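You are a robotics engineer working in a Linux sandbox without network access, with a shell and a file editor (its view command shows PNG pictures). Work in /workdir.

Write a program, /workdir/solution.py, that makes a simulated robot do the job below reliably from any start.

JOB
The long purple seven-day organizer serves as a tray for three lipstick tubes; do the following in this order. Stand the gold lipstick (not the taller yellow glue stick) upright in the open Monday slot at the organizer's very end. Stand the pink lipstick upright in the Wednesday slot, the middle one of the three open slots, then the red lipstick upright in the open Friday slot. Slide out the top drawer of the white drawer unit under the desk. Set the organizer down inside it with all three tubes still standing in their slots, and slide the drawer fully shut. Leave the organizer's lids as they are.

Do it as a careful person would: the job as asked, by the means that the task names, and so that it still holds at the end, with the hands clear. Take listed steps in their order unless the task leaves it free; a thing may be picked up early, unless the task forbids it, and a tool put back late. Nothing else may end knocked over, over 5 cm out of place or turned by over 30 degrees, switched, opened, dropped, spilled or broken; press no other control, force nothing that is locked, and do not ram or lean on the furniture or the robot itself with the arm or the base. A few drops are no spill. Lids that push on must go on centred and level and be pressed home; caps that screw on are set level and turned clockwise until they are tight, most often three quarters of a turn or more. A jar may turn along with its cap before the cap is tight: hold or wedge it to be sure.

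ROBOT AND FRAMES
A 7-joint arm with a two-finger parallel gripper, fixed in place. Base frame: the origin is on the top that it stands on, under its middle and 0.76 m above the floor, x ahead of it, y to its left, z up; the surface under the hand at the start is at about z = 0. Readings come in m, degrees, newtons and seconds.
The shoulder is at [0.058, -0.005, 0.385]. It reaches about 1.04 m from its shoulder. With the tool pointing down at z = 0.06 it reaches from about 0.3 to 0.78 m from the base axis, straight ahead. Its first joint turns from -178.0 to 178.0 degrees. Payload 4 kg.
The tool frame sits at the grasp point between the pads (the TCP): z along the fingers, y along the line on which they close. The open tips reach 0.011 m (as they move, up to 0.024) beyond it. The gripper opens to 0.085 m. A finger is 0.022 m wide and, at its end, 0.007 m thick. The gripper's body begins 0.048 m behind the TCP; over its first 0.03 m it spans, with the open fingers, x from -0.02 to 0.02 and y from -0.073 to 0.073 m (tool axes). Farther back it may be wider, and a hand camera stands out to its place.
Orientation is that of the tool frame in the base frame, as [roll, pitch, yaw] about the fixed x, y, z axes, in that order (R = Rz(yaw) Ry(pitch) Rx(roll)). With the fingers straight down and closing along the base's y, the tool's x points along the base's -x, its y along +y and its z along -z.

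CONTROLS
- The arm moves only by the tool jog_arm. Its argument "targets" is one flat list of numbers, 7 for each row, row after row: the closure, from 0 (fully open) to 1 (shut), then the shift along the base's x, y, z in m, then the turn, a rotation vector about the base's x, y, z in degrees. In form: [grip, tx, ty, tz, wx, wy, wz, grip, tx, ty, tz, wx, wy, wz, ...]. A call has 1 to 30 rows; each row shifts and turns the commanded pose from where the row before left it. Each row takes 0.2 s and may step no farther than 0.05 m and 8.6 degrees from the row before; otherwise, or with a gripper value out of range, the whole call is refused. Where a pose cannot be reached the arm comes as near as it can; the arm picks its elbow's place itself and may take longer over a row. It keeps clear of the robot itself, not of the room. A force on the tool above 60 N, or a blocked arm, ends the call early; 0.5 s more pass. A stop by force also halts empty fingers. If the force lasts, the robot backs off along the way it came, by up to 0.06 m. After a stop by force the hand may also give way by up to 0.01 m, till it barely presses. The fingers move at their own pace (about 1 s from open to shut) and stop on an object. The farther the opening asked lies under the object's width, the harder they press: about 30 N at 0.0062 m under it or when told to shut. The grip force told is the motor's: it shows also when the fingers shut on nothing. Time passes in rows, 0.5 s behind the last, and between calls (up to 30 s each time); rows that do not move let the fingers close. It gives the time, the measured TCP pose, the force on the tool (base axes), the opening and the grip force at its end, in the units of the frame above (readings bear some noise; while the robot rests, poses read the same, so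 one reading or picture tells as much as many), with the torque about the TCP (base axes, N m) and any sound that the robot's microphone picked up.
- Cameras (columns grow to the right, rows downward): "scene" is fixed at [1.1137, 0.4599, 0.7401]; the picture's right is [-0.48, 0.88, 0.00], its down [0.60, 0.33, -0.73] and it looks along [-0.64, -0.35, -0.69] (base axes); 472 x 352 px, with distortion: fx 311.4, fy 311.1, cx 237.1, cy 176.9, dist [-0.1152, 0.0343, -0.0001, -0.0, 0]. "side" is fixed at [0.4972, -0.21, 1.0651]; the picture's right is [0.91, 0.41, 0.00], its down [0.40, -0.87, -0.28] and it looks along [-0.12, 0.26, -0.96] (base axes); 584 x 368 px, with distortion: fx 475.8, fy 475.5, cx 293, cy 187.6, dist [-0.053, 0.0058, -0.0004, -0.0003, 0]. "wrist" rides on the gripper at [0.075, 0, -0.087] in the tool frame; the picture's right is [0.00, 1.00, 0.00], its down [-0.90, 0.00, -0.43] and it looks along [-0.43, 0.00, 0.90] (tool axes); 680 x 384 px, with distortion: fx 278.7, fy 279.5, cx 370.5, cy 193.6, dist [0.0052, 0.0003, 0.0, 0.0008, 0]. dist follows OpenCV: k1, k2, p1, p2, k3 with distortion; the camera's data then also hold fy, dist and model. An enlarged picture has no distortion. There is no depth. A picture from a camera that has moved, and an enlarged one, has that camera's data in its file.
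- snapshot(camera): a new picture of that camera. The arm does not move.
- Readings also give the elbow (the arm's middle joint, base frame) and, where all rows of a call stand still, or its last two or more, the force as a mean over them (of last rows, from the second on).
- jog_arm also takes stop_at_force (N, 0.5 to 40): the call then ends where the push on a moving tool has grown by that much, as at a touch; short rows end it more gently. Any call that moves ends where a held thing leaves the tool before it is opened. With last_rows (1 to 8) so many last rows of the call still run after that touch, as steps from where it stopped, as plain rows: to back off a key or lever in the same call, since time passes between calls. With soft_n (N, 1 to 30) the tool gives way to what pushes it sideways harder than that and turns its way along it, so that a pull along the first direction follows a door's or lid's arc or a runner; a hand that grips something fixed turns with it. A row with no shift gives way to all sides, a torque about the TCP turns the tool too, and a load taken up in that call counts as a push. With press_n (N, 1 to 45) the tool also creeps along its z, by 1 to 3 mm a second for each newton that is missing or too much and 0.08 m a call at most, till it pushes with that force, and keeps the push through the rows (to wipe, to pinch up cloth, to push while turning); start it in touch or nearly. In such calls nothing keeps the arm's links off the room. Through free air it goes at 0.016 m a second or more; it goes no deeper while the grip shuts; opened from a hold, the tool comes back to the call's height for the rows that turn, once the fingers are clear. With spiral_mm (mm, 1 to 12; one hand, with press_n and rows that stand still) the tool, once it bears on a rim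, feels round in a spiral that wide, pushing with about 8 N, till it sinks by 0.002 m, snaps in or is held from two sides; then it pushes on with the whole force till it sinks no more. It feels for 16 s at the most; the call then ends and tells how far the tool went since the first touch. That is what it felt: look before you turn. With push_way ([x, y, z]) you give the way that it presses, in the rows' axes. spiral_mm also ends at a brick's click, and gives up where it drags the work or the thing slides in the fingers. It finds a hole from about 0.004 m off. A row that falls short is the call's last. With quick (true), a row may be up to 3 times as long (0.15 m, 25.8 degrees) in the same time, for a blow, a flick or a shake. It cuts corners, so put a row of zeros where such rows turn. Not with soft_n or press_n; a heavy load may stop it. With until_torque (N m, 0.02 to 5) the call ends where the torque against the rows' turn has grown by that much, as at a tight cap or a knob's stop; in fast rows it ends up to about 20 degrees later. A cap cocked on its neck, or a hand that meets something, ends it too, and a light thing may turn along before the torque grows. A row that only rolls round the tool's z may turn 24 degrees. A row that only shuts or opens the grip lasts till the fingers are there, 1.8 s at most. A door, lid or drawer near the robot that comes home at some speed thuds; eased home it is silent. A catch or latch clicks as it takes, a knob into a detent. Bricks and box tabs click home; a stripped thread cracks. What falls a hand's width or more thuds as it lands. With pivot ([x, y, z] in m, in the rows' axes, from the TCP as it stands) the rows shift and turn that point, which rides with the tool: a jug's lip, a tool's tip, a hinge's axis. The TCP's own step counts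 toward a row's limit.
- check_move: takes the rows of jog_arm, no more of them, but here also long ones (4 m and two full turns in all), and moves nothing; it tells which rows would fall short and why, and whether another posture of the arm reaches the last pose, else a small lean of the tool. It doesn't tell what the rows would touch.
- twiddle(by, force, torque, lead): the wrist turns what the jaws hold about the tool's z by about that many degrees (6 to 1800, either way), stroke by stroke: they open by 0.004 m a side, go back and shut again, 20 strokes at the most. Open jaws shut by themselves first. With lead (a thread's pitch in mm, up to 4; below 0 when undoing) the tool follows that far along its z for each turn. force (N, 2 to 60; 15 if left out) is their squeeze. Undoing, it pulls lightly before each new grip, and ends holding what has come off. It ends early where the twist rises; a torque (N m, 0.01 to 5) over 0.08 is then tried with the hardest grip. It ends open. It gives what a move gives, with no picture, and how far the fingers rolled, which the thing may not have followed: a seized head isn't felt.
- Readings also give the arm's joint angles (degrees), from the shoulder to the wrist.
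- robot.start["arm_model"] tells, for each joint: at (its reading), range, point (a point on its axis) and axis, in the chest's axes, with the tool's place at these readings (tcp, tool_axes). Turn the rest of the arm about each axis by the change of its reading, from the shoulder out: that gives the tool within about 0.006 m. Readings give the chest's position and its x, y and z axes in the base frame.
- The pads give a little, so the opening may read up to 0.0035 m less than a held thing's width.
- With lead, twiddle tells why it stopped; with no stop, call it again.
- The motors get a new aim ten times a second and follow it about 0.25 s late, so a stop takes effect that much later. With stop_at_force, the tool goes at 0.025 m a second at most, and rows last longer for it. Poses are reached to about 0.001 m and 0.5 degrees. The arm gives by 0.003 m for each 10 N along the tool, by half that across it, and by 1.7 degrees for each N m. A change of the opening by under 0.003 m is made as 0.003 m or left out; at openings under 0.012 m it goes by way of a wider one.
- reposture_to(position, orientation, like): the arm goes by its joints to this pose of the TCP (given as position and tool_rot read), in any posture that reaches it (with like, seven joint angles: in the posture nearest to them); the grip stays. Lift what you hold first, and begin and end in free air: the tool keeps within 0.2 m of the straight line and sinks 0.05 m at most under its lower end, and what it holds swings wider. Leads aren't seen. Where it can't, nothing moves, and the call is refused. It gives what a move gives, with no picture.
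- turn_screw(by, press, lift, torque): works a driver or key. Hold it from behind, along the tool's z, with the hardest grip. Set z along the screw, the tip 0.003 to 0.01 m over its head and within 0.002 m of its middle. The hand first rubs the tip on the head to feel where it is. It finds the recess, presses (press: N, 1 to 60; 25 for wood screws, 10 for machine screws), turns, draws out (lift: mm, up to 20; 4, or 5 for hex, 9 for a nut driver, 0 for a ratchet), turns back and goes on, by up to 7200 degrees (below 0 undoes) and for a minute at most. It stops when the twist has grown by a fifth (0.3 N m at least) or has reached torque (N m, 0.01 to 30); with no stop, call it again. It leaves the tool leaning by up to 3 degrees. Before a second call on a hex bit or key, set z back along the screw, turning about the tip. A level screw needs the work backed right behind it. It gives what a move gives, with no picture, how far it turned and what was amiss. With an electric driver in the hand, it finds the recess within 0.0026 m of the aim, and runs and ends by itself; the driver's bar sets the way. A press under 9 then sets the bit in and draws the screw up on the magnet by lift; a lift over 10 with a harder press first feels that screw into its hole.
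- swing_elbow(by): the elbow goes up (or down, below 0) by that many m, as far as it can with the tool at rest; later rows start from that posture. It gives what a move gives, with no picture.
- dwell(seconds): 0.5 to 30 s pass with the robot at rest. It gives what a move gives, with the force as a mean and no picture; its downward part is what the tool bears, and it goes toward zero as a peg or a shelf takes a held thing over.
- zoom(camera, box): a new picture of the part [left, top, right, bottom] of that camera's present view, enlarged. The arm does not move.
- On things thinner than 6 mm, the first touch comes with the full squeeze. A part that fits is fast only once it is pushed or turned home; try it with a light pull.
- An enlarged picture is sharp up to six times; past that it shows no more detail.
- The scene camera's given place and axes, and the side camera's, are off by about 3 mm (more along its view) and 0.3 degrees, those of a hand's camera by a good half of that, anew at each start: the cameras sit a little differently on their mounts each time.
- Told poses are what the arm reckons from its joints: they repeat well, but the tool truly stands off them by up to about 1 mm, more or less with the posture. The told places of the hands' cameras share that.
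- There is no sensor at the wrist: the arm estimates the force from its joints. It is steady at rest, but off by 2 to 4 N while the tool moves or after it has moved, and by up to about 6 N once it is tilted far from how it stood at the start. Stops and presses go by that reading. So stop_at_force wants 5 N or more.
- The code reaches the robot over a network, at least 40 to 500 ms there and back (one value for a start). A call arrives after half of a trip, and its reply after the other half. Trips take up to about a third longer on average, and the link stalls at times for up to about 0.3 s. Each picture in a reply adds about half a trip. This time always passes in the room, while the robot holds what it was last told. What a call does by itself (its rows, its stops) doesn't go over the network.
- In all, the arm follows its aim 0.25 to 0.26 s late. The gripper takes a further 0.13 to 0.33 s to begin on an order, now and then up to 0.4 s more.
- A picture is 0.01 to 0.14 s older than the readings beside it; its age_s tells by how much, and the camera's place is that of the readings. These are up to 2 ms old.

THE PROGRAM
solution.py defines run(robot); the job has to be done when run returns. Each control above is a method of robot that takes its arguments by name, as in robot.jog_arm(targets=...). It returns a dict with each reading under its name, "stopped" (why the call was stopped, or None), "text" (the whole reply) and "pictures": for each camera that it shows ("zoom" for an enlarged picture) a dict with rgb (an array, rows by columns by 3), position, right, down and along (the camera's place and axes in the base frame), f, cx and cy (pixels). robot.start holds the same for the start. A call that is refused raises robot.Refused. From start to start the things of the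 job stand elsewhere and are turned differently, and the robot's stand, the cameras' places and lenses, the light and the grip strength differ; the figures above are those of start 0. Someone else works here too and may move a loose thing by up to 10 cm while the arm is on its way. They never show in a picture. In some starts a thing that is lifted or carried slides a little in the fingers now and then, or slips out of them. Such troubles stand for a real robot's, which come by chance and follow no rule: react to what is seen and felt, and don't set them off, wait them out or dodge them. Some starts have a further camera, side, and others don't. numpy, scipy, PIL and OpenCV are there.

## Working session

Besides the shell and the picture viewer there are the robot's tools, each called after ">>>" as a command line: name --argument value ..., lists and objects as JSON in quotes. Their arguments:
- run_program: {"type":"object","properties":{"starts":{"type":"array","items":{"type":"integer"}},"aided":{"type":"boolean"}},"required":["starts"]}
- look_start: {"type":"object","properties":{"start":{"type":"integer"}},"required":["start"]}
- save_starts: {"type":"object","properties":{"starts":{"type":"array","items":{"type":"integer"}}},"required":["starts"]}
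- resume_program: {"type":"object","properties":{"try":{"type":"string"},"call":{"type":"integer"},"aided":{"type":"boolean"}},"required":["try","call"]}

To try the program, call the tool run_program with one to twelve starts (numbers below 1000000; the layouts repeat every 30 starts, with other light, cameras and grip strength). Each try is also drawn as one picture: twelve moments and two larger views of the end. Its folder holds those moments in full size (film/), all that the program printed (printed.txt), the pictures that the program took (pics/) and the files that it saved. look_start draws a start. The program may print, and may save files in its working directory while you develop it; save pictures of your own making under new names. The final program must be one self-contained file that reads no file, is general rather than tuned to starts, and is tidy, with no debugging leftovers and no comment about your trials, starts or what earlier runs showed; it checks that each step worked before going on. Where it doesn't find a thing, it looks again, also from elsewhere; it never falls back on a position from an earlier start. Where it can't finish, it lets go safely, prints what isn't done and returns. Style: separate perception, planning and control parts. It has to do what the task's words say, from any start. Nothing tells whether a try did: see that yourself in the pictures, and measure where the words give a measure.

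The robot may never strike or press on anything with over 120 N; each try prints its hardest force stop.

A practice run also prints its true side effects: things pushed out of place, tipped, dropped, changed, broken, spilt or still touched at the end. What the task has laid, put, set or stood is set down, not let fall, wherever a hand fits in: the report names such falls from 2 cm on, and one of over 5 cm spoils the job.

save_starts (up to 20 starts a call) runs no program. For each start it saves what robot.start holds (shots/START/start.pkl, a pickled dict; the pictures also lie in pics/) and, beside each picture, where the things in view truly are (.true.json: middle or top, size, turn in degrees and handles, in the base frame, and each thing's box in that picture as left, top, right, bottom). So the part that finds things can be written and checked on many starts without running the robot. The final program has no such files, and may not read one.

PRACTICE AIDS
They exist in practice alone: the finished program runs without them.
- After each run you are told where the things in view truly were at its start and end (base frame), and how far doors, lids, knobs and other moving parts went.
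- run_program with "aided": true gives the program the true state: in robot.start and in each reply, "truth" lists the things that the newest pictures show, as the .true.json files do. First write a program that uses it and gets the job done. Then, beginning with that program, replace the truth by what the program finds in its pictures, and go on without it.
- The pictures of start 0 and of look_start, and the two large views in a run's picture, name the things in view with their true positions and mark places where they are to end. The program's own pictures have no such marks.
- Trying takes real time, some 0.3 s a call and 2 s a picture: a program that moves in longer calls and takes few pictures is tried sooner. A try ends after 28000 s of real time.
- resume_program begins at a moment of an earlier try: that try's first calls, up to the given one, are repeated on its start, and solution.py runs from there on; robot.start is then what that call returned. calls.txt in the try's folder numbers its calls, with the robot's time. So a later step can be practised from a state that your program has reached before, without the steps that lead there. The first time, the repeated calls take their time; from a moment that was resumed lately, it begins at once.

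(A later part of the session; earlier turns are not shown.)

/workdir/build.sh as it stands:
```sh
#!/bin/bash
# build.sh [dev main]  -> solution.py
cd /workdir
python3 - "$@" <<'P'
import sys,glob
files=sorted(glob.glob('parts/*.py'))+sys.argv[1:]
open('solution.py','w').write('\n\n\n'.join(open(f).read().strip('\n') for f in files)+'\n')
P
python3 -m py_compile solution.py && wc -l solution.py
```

```bash
cd /workdir && cat parts/40_world.py parts/45_plan.py
```

```text
# ------------------------------------------------------------------ planning: what is known of the work place

def along_edge(edge):
    """The direction along a front edge that leads away from the robot."""
    return edge.R[:, 0] * np.sign(edge.R[:, 0] @ edge.p)


class Drawer:
    """The top drawer, placed by where its handle is when it is shut."""

    def __init__(self, handle):
        self.shut = handle
        self.along, self.out = along_edge(handle), handle.R[:, 1]
        self.floor = handle.p[2] + DRAWER_FLOOR_Z
        self.pulled = 0.0

    def at(self, along, out, up):
        """A point given from the middle of the handle as it stands now."""
        return self.shut.p + along * self.along + (out + self.pulled) * self.out + up * UP

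    def walls(self):
        ends, heights = (-DRAWER_HALF_WIDTH, DRAWER_HALF_WIDTH), (DRAWER_FLOOR_Z, RIM_Z)
        front = box(ends, (-HANDLE_STANDOFF - FRONT_THICKNESS, -HANDLE_STANDOFF), heights)
        sides = [box((end, end * 1.05), (-0.4, -HANDLE_STANDOFF), heights) for end in ends]
        handle = self.shut.shifted(self.pulled * self.out)
        return handle.apply(np.vstack([dotted(wall, 0.015) for wall in [front] + sides]))


class World:
    """Where the things were last seen. `held` is a tube's colour or "tray", `grip` its pose in the tool frame."""

    def __init__(self):
        self.tray = self.edge = self.drawer = None
        self.held = self.grip = None
        self.loose = {}
        self.seated = {}
        self.clutter = np.zeros((0, 3))

    @property
    def stowed(self):
        return self.tray.p[2] < -0.05

    def tubes(self):
        """The pose of each tube that isn't in the hand; seated ones ride with the organizer."""
        return {**self.loose, **{colour: self.tray @ tube for colour, tube in self.seated.items()}}

    def waiting(self):
        """The colours of the tubes that are still to be stood in their slots, in the job's order."""
        return [colour for colour in SLOTS if colour not in self.seated]

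    def forget_tube(self, colour):
        self.loose.pop(colour, None)
        self.seated.pop(colour, None)

    def unseat(self, colour):
        self.loose[colour] = self.tubes()[colour]
        self.seated.pop(colour, None)

    def note_tube(self, colour, tube):
        """Keep a tube's pose, as seated if it stands upright in its slot."""
        self.forget_tube(colour)
        if tube.tilt < 8 and foot_in_slot(self.tray, colour, tube):
            self.seated[colour] = self.tray.inverse() @ tube
        else:
            self.loose[colour] = tube

    def stands_free(self, tube):
        """Whether a tube simply stands on the desk, away from the organizer."""
        beside = np.any(np.abs(self.tray.local(tube.p)[:2]) > [TRAY_HALF_LENGTH, TRAY_HALF_WIDTH])
        return bool(tube.tilt < 1 and abs(tube.p[2]) < 0.002 and beside)

    def strays(self):
        """The colours of the loose tubes that rest on the organizer."""
        return [colour for colour, tube in self.loose.items()
                if self.tray.local(tube_middle(tube))[2] > 0.018 and not self.stands_free(tube)]

    def levels(self):
        return [0.0] + ([self.drawer.floor] if self.drawer and self.drawer.pulled > 0.1 else [])

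    def ground(self, points):
        """The height of what lies under the points: the desk's top, or beyond its edge the lowest level."""
        lowest = self.drawer.floor if self.drawer else FLOOR_Z
        return np.where(self.edge.local(points)[..., 1] < 0, 0.0, lowest) if self.edge else 0.0

    def load(self):
        """Points of what the hand carries, in the tool frame, or None."""
        return self.held and self.grip.apply(TRAY_POINTS if self.held == "tray" else TUBE_POINTS)

    def room(self, without=None):
        """The obstacles for the hand, leaving out what it holds or is about to take."""
        without = without or self.held
        tubes = self.loose if without == "tray" else self.tubes()
        solid = [tube.apply(TUBE_POINTS) for colour, tube in tubes.items() if colour != without]
        if self.tray and without != "tray":
            solid.append(self.tray.apply(TRAY_POINTS))
        if self.drawer:
            solid.append(self.drawer.walls())
        return Room(np.vstack(solid + [np.zeros((0, 3))]), self.clutter, self.ground)


def hand_boxes(opening, load=None):
    """The hand's boxes in the tool frame, and one more around the points of a load."""
    around_load = [] if load is None else [np.column_stack([load.min(0), load.max(0)])]
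    return np.array(finger_boxes(opening) + HAND_BOXES + around_load)


class Room:
    """What the hand keeps clear of: the ground, solid points, and clutter that may or may not be there."""

    def __init__(self, solid, clutter, ground):
        self.solid, self.clutter, self.ground = solid, clutter, ground

    @staticmethod
    def _gaps(tool, boxes, points):
        local = tool.local(points)
        local = local[np.all((local > boxes[..., 0].min(0) - 0.03) & (local < boxes[..., 1].max(0) + 0.03), 1)]
        outside = np.maximum(boxes[:, None, :, 0] - local, local - boxes[:, None, :, 1]).clip(0)
        return np.sqrt((outside ** 2).sum(2).min(0))

    def risk(self, tools, boxes, margin=0.012):
        """0 if the boxes have the margin to spare in all the poses, infinite if they would touch something."""
        corners = np.vstack([box(*ranges) for ranges in boxes])
        behind_tips = corners[:, 2] < -0.045
        least, crowd = margin, 0
        for tool in tools:
            points = tool.apply(corners)
            heights = points[:, 2] - self.ground(points)
            least = min(self._gaps(tool, boxes, self.solid).min(initial=least), heights[behind_tips].min())
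            if least < 0.001 or heights.min() < 0:
                return np.inf
            crowd = max(crowd, np.sum((1 - self._gaps(tool, boxes, self.clutter) / margin).clip(0) ** 2))
        return 6.0 * (1 - least / margin) ** 2 + 1.5 * np.sqrt(crowd)
# ------------------------------------------------------------------ planning: poses and routes

# Where to grip a tube, best first: how far from its foot, and where on the pads (across and along them).
GRIP_PLACES = [(height, across, out) for across, out in ((0, 0.012), (0, 0.018), (0.007, 0.014), (-0.007, 0.014))
               for height in (0.046, 0.056, 0.037, 0.064, 0.028)]
TUBE_OPENINGS, RELEASE_OPENING, TUBE_SQUEEZE = (0.05, 0.04, 0.033, 0.029), 0.034, 0.008
TRAY_OPENING, TRAY_GRIP_WIDTH = 0.066, 0.046


def strain(tool):
    """How awkward a pose is for the arm; infinite out of its range."""
    wrist = tool.apply([0, 0, -WRIST_TO_TCP])
    span = np.hypot(np.hypot(*wrist[:2]) - SHOULDER_OUT, wrist[2] - SHOULDER_Z)
    spare = min(span - WRIST_NEAREST, WRIST_FARTHEST - span)
    if spare < 0 or abs(tool.roll) > 145:
        return np.inf
    return 50 * max(0.0, 0.025 - spare) + (tool.roll / 130) ** 4


def ranked(options):
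    """The plans of (cost, plan) pairs that can be done, cheapest first."""
    return [plan for cost, plan in sorted(options, key=lambda option: option[0]) if np.isfinite(cost)]


def descent(tool):
    return [tool.shifted(height * UP) for height in (0.0, 0.015, 0.035, 0.06)]


def between(here, goal, share):
    """A pose on the straight way; the hand turns the way round that keeps the last joint in range."""
    spin = goal.roll - here.roll + wrap(bearing(goal.p) - bearing(here.p))
    part = here.toward(Pose(goal.p, turn(UP, -spin) @ goal.R), share)
    return Pose(part.p, turn(UP, share * spin) @ part.R)


def route(room, here, goal, boxes):
    """Waypoints up, across and down, crossing as low as leaves room to spare."""
    options = []
    for z in max(here.p[2], goal.p[2]) + np.arange(0.0, 0.45, 0.02):
        first, second = (Pose([*pose.p[:2], z], pose.R) for pose in (here, goal))
        distance, angle = first.gap(second)
        shares = np.linspace(0, 1, 3 + int(distance / 0.02 + angle / 10))
        risk = room.risk([between(first, second, share) for share in shares], boxes, margin=0.025)
        corners = [corner for corner, end in ((first, here), (second, goal)) if z > end.p[2] + 0.003]
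        options.append((risk + 25 * z, corners + [goal]))
        if risk == 0 or z > 0.3:
            break
    return min(reversed(options), key=lambda option: option[0])[1]


def home_poses(near):
    """Poses high in the air, clear of the stand's post, each with mid-range joint angles that reach it."""
    nearest = float(np.clip(bearing(near), -40.0, 60.0))
    return [(Pose(0.5 * heading(way) + 0.35 * UP, tool_axes(way)), [way, 23.0, 0.0, 86.0, 0.0, 71.0, 0.0])
            for way in (nearest, nearest / 2, 20.0)]


def camera_at(eye, yaw, lean=0.0):
    """The tool pose that puts the hand's camera at a point."""
    axes = tool_axes(yaw, lean)
    return Pose(eye - axes @ CAMERA_PLACE, axes)


def lookouts(focus):
    """Tool poses high over the desk, far enough apart to tell depth."""
    way, radius = bearing(focus), np.clip(np.hypot(*focus[:2]), 0.55, 0.7)
    return [camera_at((radius + ahead) * heading(way) + aside * heading(way + 90) + 0.45 * UP, way, 20.0)
            for ahead, aside in ((-0.04, 0.1), (-0.06, -0.1), (-0.24, 0.0))]


def close_views(room, here, point, yaws, leans):
    """Tool poses that show a point from near by, best first. With a lean of 15 the camera is right over it."""
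    options = []
    for yaw, lean, height in itertools.product(yaws, leans, (0.24, 0.28)):
        tool = camera_at(point + (0.065 - 0.005 * lean) * heading(yaw) + height * UP, yaw, lean)
        effort = lean / 15 + 25 * height + abs(tool.roll - here.roll) / 120 + strain(tool)
        options.append((effort + room.risk([tool], hand_boxes(MAX_OPENING)), tool))
    return ranked(options)


def tube_grip(room, tube, angle, swing, place=GRIP_PLACES[0]):
    """The tool pose that grips a tube from its cap's end, turned about its axis and swung away from it."""
    axis, (height, across, out) = tube.R[:, 2], place
    y = turn(axis, angle) @ tube.R[:, 1]
    z = turn(y, swing) @ -axis
    axes = np.column_stack([np.cross(y, z), y, z])
    tool = Pose(tube.apply([0, 0, height]) - axes @ [across, 0, out], axes)
    tips = tool.apply(box((-FINGER_WIDTH / 2, FINGER_WIDTH / 2), (-0.025, 0.025), [tip_reach(2 * TUBE_RADIUS)]))
    return tool.shifted(max(0.0, room.ground(tool.p) + 0.002 - tips[:, 2].min()) * UP)


def tube_grips(world, colour):
    """(tool pose, opening) pairs for a tube, best first. Those that can go on to its slot are preferred."""
    room, tube, slot = world.room(colour), world.tubes()[colour], slot_floor(world.tray, SLOTS[colour])
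    swings = (0, 15, -15, 30, -30, 45, -45, 60, -60, 75, -75, 90, -90)
    options = []
    for choice, place in enumerate(GRIP_PLACES):
        if min([cost for cost, _ in options], default=np.inf) < 3 + choice:
            break
        for angle, swing in itertools.product(range(0, 360, 15), swings):
            tool = tube_grip(room, tube, angle, swing, place)
            skew = abs(tool.R[2, 1])
            if skew > 0.4 or tool.tilt < (130 if tube.tilt > 50 else 145):
                continue
            at_slot = Pose(slot + 0.1 * UP, tool_axes(bearing(slot), abs(swing)))
            cost = strain(tool) + min(strain(at_slot), 8.0) + abs(swing) / 15 + (swing / 45) ** 4
            cost += 30 * max(0.0, skew - 0.15) + (3 + 0.5 * choice) * (choice > 0)
            cost += room.risk([tool], hand_boxes(2 * TUBE_RADIUS), margin=0.003)
            for rank, opening in enumerate(TUBE_OPENINGS if np.isfinite(cost) else ()):
                risk = room.risk(descent(tool), hand_boxes(opening))
                options.append((cost + 0.4 * rank + risk, (tool, opening)))
                if risk == 0:
                    break
    return ranked(options)


def next_tube(world):
    """The tube to move next. One that has fallen on the organizer goes first, or a seated one that hems it in."""
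    strays, tubes = world.strays(), world.tubes()
    if not strays:
        return world.waiting()[0]
    neighbours = sorted(world.seated, key=lambda colour: tubes[colour].gap(tubes[strays[0]])[0])
    return next((colour for colour in strays + neighbours if tube_grips(world, colour)), strays[0])


def slant_cost(room, tube):
    """How hard it is to take a lying tube at half a right angle, from where it can be stood up."""
    tube = Pose(tube.p, axes_along(tube.R[:, 2]))
    tools = [tube_grip(room, tube, angle, swing) for angle in (0, 180) for swing in (45, -45)]
    costs = [strain(tool.shifted(0.06 * UP)) + strain(tool) + room.risk([tool], hand_boxes(TUBE_OPENINGS[1]), 0.025)
             for tool in tools if tool.tilt > 90]
    return min(costs + [20.0])


def is_firm_grip(grip):
    """Whether a tube sits deep and straight enough in the fingers to be stood between the open lids."""
    return grip.tilt > 143 and grip.apply([0, 0, TUBE_LENGTH])[2] < -0.005


def standing(tool, grip, foot):
    """The tool pose that holds the tube upright with its foot at a point; `grip` is the tube in the tool frame."""
    tube = tool @ grip
    return Pose(foot, tube.R if tube.tilt < 7 else turn_onto(tube.R[:, 2], UP) @ tube.R) @ grip.inverse()


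def set_downs(room, tool, point, dislike):
    """(cost, tool pose) for each turn of a releasing pose about the upright through a point."""
    tools = [Pose(point, turn(UP, angle)) @ tool.shifted(-point) for angle in range(0, 360, 15)]
    return [(strain(tool) + dislike(tool) + room.risk(descent(tool), hand_boxes(RELEASE_OPENING)), tool)
            for tool in tools if np.isfinite(strain(tool))]


def slot_poses(room, tool, grip, tray, day):
    """Ways to stand the held tube in a slot. The camera sees the organizer best from a long side."""
    foot = slot_floor(tray, day)
    return ranked(set_downs(room, standing(tool, grip, foot), foot, lambda pose: 2 * abs(pose.R[:, 0] @ tray.R[:, 0])))


def free_spots(room, edge, near):
    """A few places on the desk's top with much free space around them."""
    steps = np.arange(-0.3, 0.301, 0.03)
    spots = near * [1, 1, 0] + box(steps, steps, [0.0])
    spots = spots[(edge.local(spots)[:, 1] < -0.08) & (abs(np.linalg.norm(spots, axis=1) - 0.53) < 0.15)]
    space = cKDTree(np.vstack([room.solid, room.clutter])).query(spots + 0.02 * UP)[0]
    costs = np.linalg.norm(spots - near * [1, 1, 0], axis=1) - 6 * np.minimum(space, 0.09)
    return spots[np.argsort(np.where(space > 0.03, costs, np.inf))[:6]]


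def aside_poses(room, edge, tool, grip):
    """Ways to put the held tube on the desk for a better grip: standing, or else lying within easy reach."""
    tube, stand, lay = tool @ grip, [], []
    for spot in free_spots(room, edge, tool.p):
        stand += set_downs(room, standing(tool, grip, spot), spot, lambda pose: 0.0)
        if tube.tilt > 50:
            level = Pose(spot + TUBE_RADIUS * UP, turn_onto(tube.R[:, 2], tube.R[:, 2] * [1, 1, 0]) @ tube.R)
            flat = level.nudged([0, 0, -TUBE_LENGTH / 2, 0, 0, 0]) @ grip.inverse()
            lay += set_downs(room, flat.shifted(0.002 * UP), spot, lambda pose: slant_cost(room, pose @ grip))
    return ranked(stand)[:10] + ranked(lay)[:10]


def tray_grips(room, tray):
    """Tool poses that straddle the organizer at its middle, between two tubes and two open lids."""
    tools = [Pose(tray.apply([0, -0.002, 0.024]), tool_axes(tray.yaw + flip)) for flip in (0, 180)]
    return ranked((strain(tool) + abs(tool.roll) / 90 + room.risk(descent(tool), hand_boxes(TRAY_OPENING)), tool)
                  for tool in tools)


def lid_sweep(tray):
    """Waypoints on which one open finger's tip sweeps the Thursday lid down onto its catch."""
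    axes = tool_axes(min((tray.yaw, tray.yaw + 180), key=lambda yaw: abs(wrap(yaw - bearing(tray.p)))))
    return [Pose(tray.apply([0, y + TRAY_OPENING / 2, z + tip_reach(TRAY_OPENING)]), axes)
            for y, z in ((-0.005, 0.1), (-0.005, 0.064), (-0.009, 0.05), (-0.009, 0.02))]


def pushing_way(point):
    """The way to aim for a push straight down, since the arm yields outward as well as up."""
    return -UP - 0.6 * (SHOULDER_Z - point[2]) / (np.hypot(*point[:2]) - SHOULDER_OUT) * heading(bearing(point))


def front_views(edge, near):
    """Tool poses that look back at what is under the desk's edge."""
    foot = edge.apply([edge.local(near)[0], 0.2, 0.24])
    tools = [camera_at(foot + step * along_edge(edge), bearing(edge.R[:, 1])) for step in (0.0, -0.1, 0.1, -0.25)]
    return [tool for tool in tools if np.isfinite(strain(tool))]


def drawer_view(room, opening, drawer, out):
    """The tool pose that looks down `out` in front of the handle, from higher up where things are in the way."""
    eyes = [drawer.at(-0.12, out + 0.4 * rise, 0.28 + rise) for rise in np.arange(0.0, 0.13, 0.02)]
    tools = [camera_at(eye, bearing(drawer.along), 30.0) for eye in eyes]
    return min(tools, key=lambda tool: room.risk([tool], hand_boxes(opening), margin=0.025))


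def handle_grip(drawer):
    """The way in to the handle, ending at the grip; the hand slants along the desk to stay in reach."""
    z = -np.cos(np.radians(44)) * drawer.out - np.sin(np.radians(44)) * UP
    y = np.cross(z, drawer.along)
    axes = turn(y, 54) @ np.column_stack([drawer.along, y, z])
    grip = Pose(drawer.at(-0.025, 0, 0) - 0.008 * axes[:, 2], axes)
    near = grip.shifted(-0.06 * z - 0.02 * drawer.along)
    return near.shifted(0.13 * UP + 0.05 * drawer.out - 0.04 * drawer.along), near, grip


def rim_grip(drawer):
    """The way in to the upper rim of the drawer's front, ending at the grip."""
    point = drawer.at(-0.13, -HANDLE_STANDOFF - FRONT_THICKNESS / 2, RIM_Z - 0.002)
    grip = Pose(point, tool_axes(bearing(drawer.along), 20.0))
    return grip.shifted(0.12 * UP + 0.03 * drawer.out), grip.shifted(0.04 * UP), grip


def drawer_spots(drawer):
    """Poses for the organizer on the open drawer's floor, best first."""
    return [Pose(drawer.at(along, out, DRAWER_FLOOR_Z), turn(UP, bearing(drawer.along)))
            for along in (-0.1, -0.05, 0.0, 0.05) for out in (-0.175, -0.155)]
```

```bash
cd /workdir && cat parts/70_arm.py; sed -n 620,790p solution.py; cat dev/seed.py dev/endview.py
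```

```text
# ------------------------------------------------------------------ control: the arm and the cameras

class Trouble(Exception):
    """A step did not work out."""


def rows_through(poses):
    """Shifts and turns from each pose to the next."""
    return np.array([np.r_[b.p - a.p, np.degrees(rotvec(b.R @ a.R.T))] for a, b in zip(poses, poses[1:])])


class Arm:
    """Moves the tool along eased straight lines and keeps the latest reading."""

    def __init__(self, robot):
        self.robot = robot
        self.reading = robot.start
        self.closure = 1.0 - min(self.width / MAX_OPENING, 1.0)
        self.gripped = None
        self.aim = self.pose

    @property
    def pose(self):
        axes = Rotation.from_euler("xyz", self.reading["tool_rot"], degrees=True).as_matrix()
        return Pose(self.reading["position"], axes)

    @property
    def width(self):
        return self.reading["gripper_width"]

    @property
    def push(self):
        return np.array(self.reading["ft_force"])

    @property
    def holding(self):
        return bool(self.gripped and abs(self.width - self.gripped) < 0.004 and self.reading["finger_force"] > 6)

    def _targets(self, rows):
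        return [float(value) for row in rows for value in (self.closure, *row)]

    def _jog(self, rows, **options):
        """Run the rows; returns why they stopped early, or None."""
        for part in np.array_split(rows, int(np.ceil(len(rows) / 30))):
            self.reading = self.robot.jog_arm(targets=self._targets(part), **options)
            if self.reading["stopped"]:
                break
        return self.reading["stopped"]

    def reaches(self, *goals):
        legs = zip((self.aim,) + goals, goals)
        poses = [self.aim] + [between(a, b, share) for a, b in legs for share in (0.25, 0.5, 0.75, 1.0)]
        return "fall short" not in self.robot.check_move(targets=self._targets(rows_through(poses)))["text"]

    def move(self, goal, speed=0.2, loaded=False, **options):
        """Head straight for the goal (m/s); returns why the move stopped early, or None.

        A loaded arm lags behind its aim, so the aim is kept for the next move.
        """
        steps = rows_through([between(self.aim, goal, share) for share in np.linspace(0, 1, 5)])
        seconds = 4 * max(np.linalg.norm(steps[:, :3], axis=1).max() / speed,
                          np.linalg.norm(steps[:, 3:], axis=1).max() / min(38.0, 300 * speed))
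        count = int(np.ceil(seconds / 0.2)) + (2 if seconds > 0.2 else 1)
        paces = np.minimum(np.minimum(np.arange(count) + 1, count - np.arange(count)), 3) / 3
        if paces.sum() < seconds / 0.2:
            paces = np.insert(paces, count // 2, 1.0)
        shares = np.r_[0, np.cumsum(paces)] / paces.sum()
        stopped = self._jog(rows_through([between(self.aim, goal, share) for share in shares]), **options)
        self.aim = goal if loaded and not stopped else self.pose
        return stopped

    def go(self, goal, speed=0.2, **options):
        """Move to the goal and make sure that the tool is there, still with what it held."""
        distance, angle = self.aim.gap(goal)
        stopped = (distance > 0.0007 or angle > 0.5) and self.move(goal, speed, **options)
        self.check_hold()
        distance, angle = self.pose.gap(goal)
        if stopped or distance > 0.006 or angle > 3:
            raise Trouble(f"the hand did not get to {goal.p.round(3)}: {stopped or 'it fell short'}")

    def touch_down(self, depth):
        """Lower what is held until it rests on something; returns whether it does."""
        stopped = self.move(self.aim.shifted(-depth * UP), 0.012, stop_at_force=6)
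        self.check_hold()
        return bool(stopped)

    def check_hold(self):
        if self.gripped and not self.holding:
            raise Trouble("the fingers have lost what they held")

    def reposture(self, goal, joints):
        """Go to a pose by the joints, into the posture nearest to the given one; returns whether there is a way."""
        orientation = Rotation.from_matrix(goal.R).as_euler("xyz", degrees=True).tolist()
        try:
            self.reading = self.robot.reposture_to(position=goal.p.tolist(), orientation=orientation, like=joints)
        except self.robot.Refused:
            return False
        self.aim = self.pose
        return True

    def open(self, width):
        self.gripped = None
        closure = float(np.clip(1.0 - width / MAX_OPENING, 0.0, 1.0))
        if abs(closure - self.closure) > 0.01:
            self.closure = closure
            self._jog(np.zeros((2, 6)))

    def grip(self, width, squeeze=0.012):
        """Close on a thing of that width and make sure that it is between the fingers."""
        self.open(width - squeeze)
        self.gripped = width
        if not self.holding:
            raise Trouble(f"the fingers closed to {self.width:.3f} m instead of {width:.3f} m")

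    def wait(self, seconds):
        self.reading = self.robot.dwell(seconds=seconds)


class Eye:
    """Takes pictures, and corrects the place of the hand's camera once that has been measured."""

    def __init__(self, robot, arm):
        self.robot, self.arm = robot, arm
        self.offset = np.zeros(3)
        self.calibrated = False

    def _from_hand(self, reply):
        (picture,), tool = reply["pictures"].values(), self.arm.pose
        return View(dict(picture, position=picture["position"] - tool.R @ self.offset), (tool, self.arm.width))

    def look(self):
        return self._from_hand(self.robot.snapshot(camera="wrist"))

    def zoom(self, view, point, size):
        """An enlarged picture of `size` metres around a point of the present view."""
        half = min(size / view.pixel_size(point) / 2, view.height / 2 - 1)
        u, v = np.clip(view.project(point), half, [view.width - half - 1, view.height - half - 1])
        corners = [int(pixel) for pixel in (u - half, v - half, u + half, v + half)]
        return self._from_hand(self.robot.zoom(camera="wrist", box=corners))

    def fixed_views(self):
        for camera in sorted(self.robot.start["pictures"].keys() - {"wrist"}):
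            yield View(self.robot.snapshot(camera=camera)["pictures"][camera])
    guesses = [expected] + best_tube_guesses([view], colour, middles, expected.R[:, 2], 2)
    freedom = (0.005, 0.005, 0, 0, 0, 0) if expected.tilt < 50 else (0, 0.005, 0.005, 0, 0, 0)
    poses = [fit([view], TUBE, guess, colour, freedom, reach=0.006) for guess in guesses]
    scores = [tube_score([view], pose, colour) - 0.15 * np.tanh(pose.gap(expected)[0] / 0.05) for pose in poses]
    return expected.shifted((poses[np.argmax(scores)].p - expected.p) * [1, 1, 0]) if max(scores) > 0.55 else None


def cap_first(view, tube, colour):
    """A lying tube's pose with its axis toward the cap, which is the thicker end."""
    middle, axis = tube_middle(tube), tube.R[:, 2]
    side = unit(np.cross(axis, middle - view.pose.p))
    widths = []
    for way in (1, -1):
        spine = middle + np.outer(way * np.linspace(0.012, 0.033, 20), axis)
        width = 0.0
        for edge in (side, -side):
            pixels = view.project(spine + TUBE_RADIUS * edge)
            outward = pixels - view.project(spine)
            radius = np.linalg.norm(outward, axis=1)
            reach = float(np.round(0.15 * radius.mean() + 1))
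            offsets, _ = find_edges(view, colour, pixels, outward / radius[:, None], reach, view.fingers)
            width += np.median(offsets / radius)
        widths.append(width)
    return tube_pose(middle, axis if widths[0] > widths[1] else -axis)


def slide_scores(view, colour, tube, side, slides):
    """How well a held tube's rims, sides and colour show, for each slide along its axis."""
    axis = tube.R[:, 2]
    front = np.cross(side, axis)
    front *= np.sign(front @ (view.pose.p - tube.p))
    arc = np.array([turn(axis, angle) @ front for angle in range(-45, 46, 15)])
    flanks = np.array([way * FOOT_RADIUS * side + height * axis for way in (-1, 1) for height in (0.004, 0.01, 0.016)])

    def seen(offsets):
        return view.project(tube.p + slides[:, None, None] * axis + offsets)

    def edge(pixels, across=(0, 1.8)):
        before, behind = (np.log(view.rgb_at(pixels + way * np.array(across)) + 20) for way in (-1, 1))
        return np.tanh(np.linalg.norm(before - behind, axis=-1) / 0.4).mean(1)

    def match(pixels):
        return sample(view.colour(colour), pixels).mean(1)

    foot = seen(FOOT_RADIUS * arc)
    near, far = (seen(TUBE_LENGTH * axis + way * TUBE_RADIUS * arc) for way in (1, -1))
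    edges = edge(foot) + 0.7 * edge(near) + edge(far) + edge(seen(flanks), (2.2, 0))
    body = np.mean([match(seen(height * axis + FOOT_RADIUS * arc)) for height in (0.004, 0.02, 0.045, 0.068)], 0)
    return (edges + body - 0.7 * (match(foot - [0, 4]) + match(far + [0, 4]))) / 4.7


def held_tube(view, tool, colour, expected):
    """The tube between the fingers, which may have slid or swung since it was at `expected`.

    Where the view doesn't tell, as when it shows the tube end-on, that pose is kept.
    """
    pads, side = tool.apply([0, 0, 0.008]), tool.R[:, 1]
    if abs(unit(pads - view.pose.p) @ expected.R[:, 2]) > 0.89:
        return expected
    slides, swings = np.arange(-0.04, 0.0201, 0.001), np.arange(-45, 45.1, 1.5)
    tubes = [Pose(pads, turn(side, swing)) @ expected.shifted(-pads) for swing in swings]
    scores = np.array([slide_scores(view, colour, tube, side, slides) for tube in tubes])
    scores -= 0.03 * np.tanh(abs(slides) / 0.005) + 0.12 * np.tanh(abs(swings[:, None]) / 15)
    swing, slide = np.unravel_index(np.argmax(scores), scores.shape)
    return tubes[swing].shifted(slides[slide] * tubes[swing].R[:, 2]) if scores.max() > 0.35 else expected


def tube_clings(view, tool, opening, colour, grip, rest):
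    """Whether a tube that was let go at `rest` has come along on one of the open pads."""
    hanging = [(tool @ grip).shifted(way * (opening / 2 - TUBE_RADIUS) * tool.R[:, 1]) for way in (-1, 1)]
    return max(tube_score([view], tube, colour) for tube in hanging) > max(tube_score([view], rest, colour), 0.5)


# ------------------------------------------------------------------ perception: desk, drawer and clutter

def likeness(a, b):
    """Local normalised correlation of two maps; zero where either is unknown (nan)."""
    known = np.isfinite(a + b)
    a, b = (ndimage.gaussian_filter(np.nan_to_num(m), 0.8) for m in (a, b))

    def mean(values):
        return ndimage.uniform_filter(values, 11)

    a, b = a - mean(a), b - mean(b)
    score = mean(a * b) / np.sqrt((mean(a * a) + 1e-4) * (mean(b * b) + 1e-4))
    return np.where(grown(known, -8), score, 0.0)


def find_desk_edge(views, around):
    """The desk's front edge, beyond which the views agree on the floor's level: a pose with y outward, or None."""
    steps = np.arange(-0.45, 0.45, 0.004)
    grid = np.stack(np.meshgrid(around[0] + steps, around[1] + steps, 0.0), -1)[:, :, 0]
    shades = [np.where(view.fingers, np.nan, np.log(view.rgb.mean(2) + 10)) for view in views]

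    def seen(k, points):
        return sample(shades[k], views[k].project(points), outside=np.nan)

    votes = np.zeros(grid.shape[:2])
    for a, b in itertools.permutations(range(len(views)), 2):
        eye = views[a].pose.p
        floor = eye + (grid - eye) * (1 - FLOOR_Z / eye[2])
        votes += (likeness(seen(a, grid), seen(b, floor)) > 0.6) * 1.0 - (likeness(seen(a, grid), seen(b, grid)) > 0.6)
    points, votes = grid[votes != 0], votes[votes != 0]
    best = (300.0, None)
    for angle in range(0, 360, 2) if len(votes) else ():
        out = heading(angle)
        order = np.argsort(-points @ out)
        gain = np.cumsum(votes[order] - 0.05)
        offset = points[order[np.argmax(gain)]] @ out
        if gain.max() > best[0] and offset > 0:
            best = (gain.max(), Pose(around * [1, 1, 0] + (offset - around @ out) * out, turn(UP, angle - 90)))
    return best[1]


def find_top_handle(view, edge):
    """The highest drawer handle under the desk's edge, or None."""
    brass = (view.colour("brass") > 0.5) & ~view.fingers
    found = []
    for pixels in blobs(grown(brass, 1), 120):
        guesses = [Pose(view.on_level(pixels.mean(0), z) + 0.007 * edge.R[:, 1], edge.R)
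                   for z in np.arange(-0.24, -0.07, 0.012)]
        guesses = [guess for guess in guesses if abs(edge.local(guess.p)[1]) < 0.1 and len(pixels) < 4000]
        if guesses:
            guess = max(guesses, key=lambda pose: agreement(view, HANDLE, pose, "brass")[1])
            for reach in (0.015, 0.005):
                guess = fit([view], HANDLE, guess, "brass", (0.02, 0.02, 0.02, 0, 0, 5), reach)
            share, score = agreement(view, HANDLE, guess, "brass")
            if share > 0.7 and score > 0.55 and guess.p[2] > -0.22:
                found.append(guess)
    return max(found, key=lambda pose: pose.p[2], default=None)


def drawer_travel(view, shut):
    """How far the drawer stands out, judged by its handle, or None."""
    guesses = [shut.nudged([0, out, 0, 0, 0, 0]) for out in np.arange(0.0, 0.4, 0.004)]
    handle = max(guesses, key=lambda pose: agreement(view, HANDLE, pose, "brass")[1])
    handle = fit([view], HANDLE, handle, "brass", (0.004, 0.006, 0, 0, 0, 0), reach=0.005)
    share, score = agreement(view, HANDLE, handle, "brass")
    return float(shut.local(handle.p)[1]) if share > 0.6 and score > 0.3 else None


def bareness(view, spot):
    """The share of bare white floor under and around the organizer's place."""
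    points = spot.apply(dotted(box((-0.12, 0.12), (-0.045, 0.045), (0, 0))))
    pixels = view.project(points)
    shown = sample(view.fingers, pixels, outside=1.0) < 0.01
    return float(sample(view.colour("white"), pixels[shown]).sum() / max(shown.sum(), 0.5 * len(points)))


def find_clutter(views, around, known, edge):
    """Points of other things on the desk: several views show them, none with bare wood or a known piece behind."""
    steps = np.arange(-0.45, 0.45, 0.01)
    grid = np.stack(np.meshgrid(around[0] + steps, around[1] + steps, np.arange(0.008, 0.24, 0.01)), -1)
    shown, cleared = np.zeros(grid.shape[:3]), edge.local(grid)[..., 1] > -0.02
    for view in views:
        pixels = view.project(grid)
        clear = grown((view.colour("wood") > 0.5) | view.silhouette(known, 3), -1) & ~view.fingers
        shown += sample(~view.fingers, pixels)
        cleared |= sample(clear, pixels) > 0.5
    filled = (shown > 1.5) & ~cleared
    filled[..., 0] = grown(grown(filled[..., 0], -1), 1)
    for layer in range(1, filled.shape[2]):
        filled[..., layer] &= grown(filled[..., layer - 1], 1)
    return grid[filled]


# ------------------------------------------------------------------ planning: what is known of the work place

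def along_edge(edge):
    """The direction along a front edge that leads away from the robot."""
    return edge.R[:, 0] * np.sign(edge.R[:, 0] @ edge.p)
_oi=Job.__init__
def _init(self,r):
    _oi(self,r); w=self.world
    w.drawer=Drawer(level_pose(SEED_X,0.1442,-0.138,0.0)); w.drawer.pulled=0.3
    w.edge=level_pose(0.6,0.1557,0,0)
    w.tray=level_pose(SEED_X-0.1,0.27,w.drawer.floor,0)
    self.eye.calibrated=True; self.eye.offset=np.array([-1.2,-1,.6])*1e-3
    r.start['pictures']={'wrist':None,'scene':None,'side':None}
Job.__init__=_init
import sys,glob,json,numpy as np,cv2
from PIL import Image,ImageDraw
run=sys.argv[1]; tiles=[]
for d in sorted(glob.glob(f'runs/{run}_start*')):
    best=None
    for f in sorted(glob.glob(d+'/pics/*_wrist.json')):
        c=json.load(open(f)); im=np.array(Image.open(f[:-5]+'.png').convert('RGB'))
        l=np.log(im.astype(float)+8); m=(l[...,0]-l[...,1]>0.3)&(l[...,2]-l[...,1]>0.28)
        if c['position'][2]<0.11 and m.sum()>2500: best=(f,im,m)
    f,im,m=best
    n,lab,st,ce=cv2.connectedComponentsWithStats(cv2.dilate(m.astype(np.uint8),np.ones((9,9))))
    k=1+np.argmax(st[1:,4]); u,v=ce[k].astype(int)
    t=Image.fromarray(im).crop((u-165,v-85,u+165,v+85)).resize((495,255),Image.LANCZOS)
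    ImageDraw.Draw(t).text((4,4),d.split('start')[1]+' '+f.split('/')[-1],fill=(0,0,255)); tiles.append(t)
W=Image.new('RGB',(495*3,255*((len(tiles)+2)//3)))
for i,t in enumerate(tiles): W.paste(t,(495*(i%3),255*(i//3)))
W.save(f'/tmp/end_{run}.png')
```

```bash
cd /workdir && ls runs | tail -30; ls runs/055_start906; sed -n 150,175p runs/055_start906/calls.txt | cut -c1-200; cat runs/055_start906/printed.txt; cat dev/seedx.py dev/wrap.py
```

```text
047_start912
048_start906
049_start912
050_start906
051_start906
052_start617
053_start906
054_start1200
054_start1202
054_start1206
054_start1208
054_start1212
054_start1215
054_start1217
054_start1220
054_start1221
054_start1223
054_start1226
054_start1228
055_start615
055_start617
055_start620
055_start906
055_start912
056_start906
057_start906
058_start906
059_start906
060_start906
061_start906
calls.txt
film.png
printed.txt
solution.py
150 234.2 s check_move
151 237.5 s jog_arm
152 240.3 s jog_arm
153 240.4 s snapshot
154 242.7 s jog_arm
155 242.9 s check_move
156 246.3 s jog_arm
157 247.5 s jog_arm
158 247.6 s snapshot
159 249.2 s jog_arm
160 253.6 s jog_arm
161 255.4 s jog_arm
162 257.2 s jog_arm
163 257.4 s snapshot
164 260.3 s jog_arm
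165 261.9 s dwell
166 263.5 s jog_arm
167 266.4 s jog_arm
168 269.5 s jog_arm
169 271.5 s jog_arm
170 271.6 s snapshot
171 274.1 s jog_arm
172 275.1 s jog_arm
173 276.7 s jog_arm
174 280.0 s jog_arm
175 284.6 s reposture_to
Trouble: the fingers have lost what they held
Trouble: there is no clear way to a close look
Trouble: there is no clear way to a close look
Trouble: there is no clear way to a close look
Trouble: there is no clear way to a close look
Trouble: there is no clear way to a close look
Trouble: there is no clear way to a close look
Trouble: there is no clear way to a close look
Trouble: there is no clear way to a close look
Trouble: there is no clear way to a close look
Trouble: there is no clear way to a close look
Not done: shutting the drawer on it.
SEED_X=0.715
_run=run
def run(robot):
    import pickle,traceback,time,inspect,builtins
    shots=[]; L=open('log.txt','w'); st={'arm':None}
    def lg(*a): builtins.print(*a,file=L); L.flush()
    def pr(*a): lg('##',*a); builtins.print(*a)
    globals()['print']=pr
    def who(): return '<'.join([f.function for f in inspect.stack(0) if f.function in Job.__dict__ and f.function not in('step','travel','look_from')][:2])
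    def fmt(x):
        if isinstance(x,Pose): return f"({(x.p*1e3).round(1).tolist()} y{x.yaw:.1f} t{x.tilt:.1f})"
        if isinstance(x,np.ndarray): return str(x.round(4).tolist()) if x.size<5 else f'n={len(x)}'
        if isinstance(x,float): return f'{x:.4f}'
        return str(x)
    def tr(r):
        T=r.get('truth')
        if not T: return ''
        return ' TRUE '+' '.join(f"{t['name'][:4]}{t['centre']}y{t['yaw']}t{t['tilt']}" for t in T if t['name'] in('lipstick','pill organizer'))+''.join(f" {t['name'][-12:]}={t['now']}" for t in T if 'thursday' in t['name'] or 'top drawer' in t['name'])
    oi=Job.__init__
    def init(self,r): oi(self,r); st['job']=self
    Job.__init__=init
    oj=Arm._jog
    def jog(self,rows,**o):
        near=''
        try:
            w=st['job'].world
            if w.tray is not None and w.held!='tray':
                P=np.vstack([w.tray.apply(TRAY_POINTS)]+[t.apply(TUBE_POINTS) for t in w.tubes().values()]); q=self.aim; g=1; c=0
                for x in rows:
                    q=Pose(q.p+x[:3],Rotation.from_rotvec(np.radians(x[3:])).as_matrix()@q.R); B=hand_boxes(self.width)
                    g=min(g,Room._gaps(q,B,P).min(initial=1)); c=max(c,int((Room._gaps(q,B,w.clutter)<0.003).sum()))
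                if g<0.012: near=f' NEAR{g*1e3:.0f}'
                if c>2: near+=f' CLUT{c}'
        except Exception as e: near=' ERR'+str(e)
        st['arm']=self; s=oj(self,rows,**o); r=self.reading
        known=('time','position','tool_rot','ft_force','wrist_torque','gripper_width','finger_force','joint angles','elbow','chest','joints allow','mean force','stops so far')
        lg(f"{r['time']:.0f}",who()+near.replace(' ','_'),len(rows),np.round(r['position'],4).tolist(),np.round(r['tool_rot']).astype(int).tolist(),'F',np.round(r['ft_force']).astype(int).tolist(),'w',r['gripper_width'],round(r['finger_force']),np.round(r['joint angles']).astype(int).tolist(),[l[:70] for l in r['text'].split('\n') if not l.startswith(known)] or '')
        return s
    Arm._jog=jog
    orp=Arm.reposture
    def rp(self,g,j):
        ok=orp(self,g,j); r=self.reading; lg(f"{r['time']:.0f}",'REPOSTURE',ok,np.round(r['position'],3).tolist(),np.round(r['joint angles']).astype(int).tolist(),r['stopped']); return ok
    Arm.reposture=rp
    ofh=Eye._from_hand
    def fh(self,reply):
        v=ofh(self,reply); (p,)=reply['pictures'].values(); a=self.arm
        q={k:x for k,x in p.items() if k!='rgb'}; q['png']=cv2.imencode('.png',np.asarray(p['rgb']))[1]
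        shots.append(dict(tag=who(),pic=q,truth=reply.get('truth',[]),p=a.pose.p,R=a.pose.R,width=a.width,off=self.offset.copy()))
        lg('  PIC',len(shots)-1,tr(reply)); return v
    Eye._from_hand=fh
    def spy(n):
        f=globals()[n]
        def g(*a,**k):
            t=time.time(); x=f(*a,**k); lg('   ',n,[b for b in a if isinstance(b,str)] or '',fmt(x),f'{time.time()-t:.1f}s'); return x
        globals()[n]=g
    for n in 'find_tray find_tube follow_tube held_tray held_tube tube_in_slot tube_clings cap_first lid_angle find_desk_edge find_top_handle drawer_travel bareness find_clutter camera_offset'.split(): spy(n)
    orr=Arm.reaches
    def reaches(self,*g):
        x=orr(self,*g)
        if not x: lg('    unreachable',fmt(g[-1]))
        return x
    Arm.reaches=reaches
    try: _run(robot)
    except KeyError as e: pr(traceback.format_exc() if 'stop here' not in str(e) else 'STOPPED')
    except Exception: pr(traceback.format_exc())
    finally: pickle.dump(shots,open('shots.pkl','wb'))
```

```bash
cd /workdir && echo 'SEED_X=0.765' > dev/seedx.py && ./build.sh dev/seedx.py dev/seed.py dev/wrap.py
```

```text
1883 solution.py
```

>>> resume_program --try "055_start906" --call 167

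```text
start 906: the program ran to its end; ended at 811 s after 258 calls; force stops 0; side effects: gold lipstick tipped; pill week was dropped, not set down; pill organizer was let fall 23 cm into its place; picture: runs/062_start906/film.png
truly, at the start (base frame, m): lipstick middle [0.49, -0.05, 0.033], turned 0.0 degrees; pill organizer Monday cell top [0.763, 0.122, 0.004], turned -108.0 degrees; lipstick middle [0.65, -0.06, 0.033], turned 0.0 degrees; pill organizer Wednesday cell top [0.744, 0.063, 0.004], turned -108.0 degrees; lipstick middle [0.47, 0.04, 0.033], turned 0.0 degrees; pill organizer Friday cell top [0.726, 0.003, 0.004], turned -108.0 degrees; desk top drawer middle [0.765, -0.13, -0.171], slid to 0.0 (shut 0.0, open 0.447); pill organizer middle [0.735, 0.033, 0.01], turned -108.0 degrees; lipstick cap middle [0.47, 0.04, 0.052], turned 0.0 degrees; lipstick cap middle [0.49, -0.05, 0.052], turned 0.0 degrees
truly, at the end (base frame, m): lipstick middle [0.721, 0.216, -0.196], turned -132.0 degrees; pill organizer Monday cell top [0.755, 0.27, -0.202], turned 179.0 degrees; lipstick middle [0.626, 0.021, 0.033], turned -96.0 degrees; pill organizer Wednesday cell top [0.693, 0.27, -0.202], turned 179.0 degrees; lipstick middle [0.432, 0.074, 0.033], turned 60.0 degrees; pill organizer Friday cell top [0.631, 0.271, -0.202], turned 179.0 degrees; desk top drawer middle [0.765, 0.169, -0.171], slid to 0.2995 (shut 0.0, open 0.447); pill organizer middle [0.662, 0.271, -0.196], turned 179.0 degrees; desk pedestal drawer1 top [0.765, 0.107, -0.206], turned 180.0 degrees; lipstick cap middle [0.626, 0.021, 0.052], turned -96.0 degrees; lipstick cap middle [0.432, 0.074, 0.052], turned 60.0 degrees; pill organizer friday lid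 middle [0.63, 0.237, -0.167], turned to 124.6 degrees (shut 0.0, open 125.0); pill organizer wednesday lid middle [0.692, 0.236, -0.167], turned to 125.0 degrees (shut 0.0, open 125.0); glue stick cap middle [0.545, 0.124, -0.13], turned 178.0 degrees; pill organizer monday lid middle [0.754, 0.236, -0.167], turned to 125.0 degrees (shut 0.0, open 125.0); pill organizer thursday lid middle [0.662, 0.274, -0.184], turned to -0.0 degrees (shut 0.0, open 125.0)
truly, parts that move: desk top drawer slides from 0 (shut) to 447 (open) mm: 0 at the start, 0 to 299.5 on the way, 299.5 at the end; pill organizer wednesday lid turns from 0 (shut) to 125 (open) degrees: 125 at the start, 125 to 125 on the way, 125 at the end; pill organizer friday lid turns from 0 (shut) to 125 (open) degrees: 125 at the start, 124.6 to 125 on the way, 124.6 at the end; pill organizer thursday lid turns from 0 (shut) to 125 (open) degrees: -0 at the start, -0 to 0.5 on the way, -0 at the end; pill organizer tuesday lid turns from 0 (shut) to 125 (open) degrees: -0 at the start, -0 to -0 on the way, -0 at the end; pill organizer saturday lid turns from 0 (shut) to 125 (open) degrees: -0 at the start, -0 to -0 on the way, -0 at the end; pill organizer monday lid turns from 0 (shut) to 125 (open) degrees: 125 at the start, 125 to 125 on the way, 125 at the end; seal embosser lever turns from 0 (shut) to 7 (open) degrees: -0 at the start, -0 to -0 on the way, -0 at the end
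Trouble: there is no clear way to a close look
Trouble: there is no clear way to the gold tube
Trouble: there is no clear way to the gold tube
Trouble: there is no clear way to the gold tube
Trouble: there is no clear way to the gold tube
Trouble: there is no clear way to the gold tube
Trouble: there is no clear way to the gold tube
Trouble: there is no clear way to the gold tube
Trouble: there is no clear way to the gold tube
Trouble: there is no clear way to the gold tube
Trouble: there is no clear way to the gold tube
Not done: standing the gold tube in its slot, standing the pink tube in its slot, standing the red tube in its slot, shutting the drawer on it.
```

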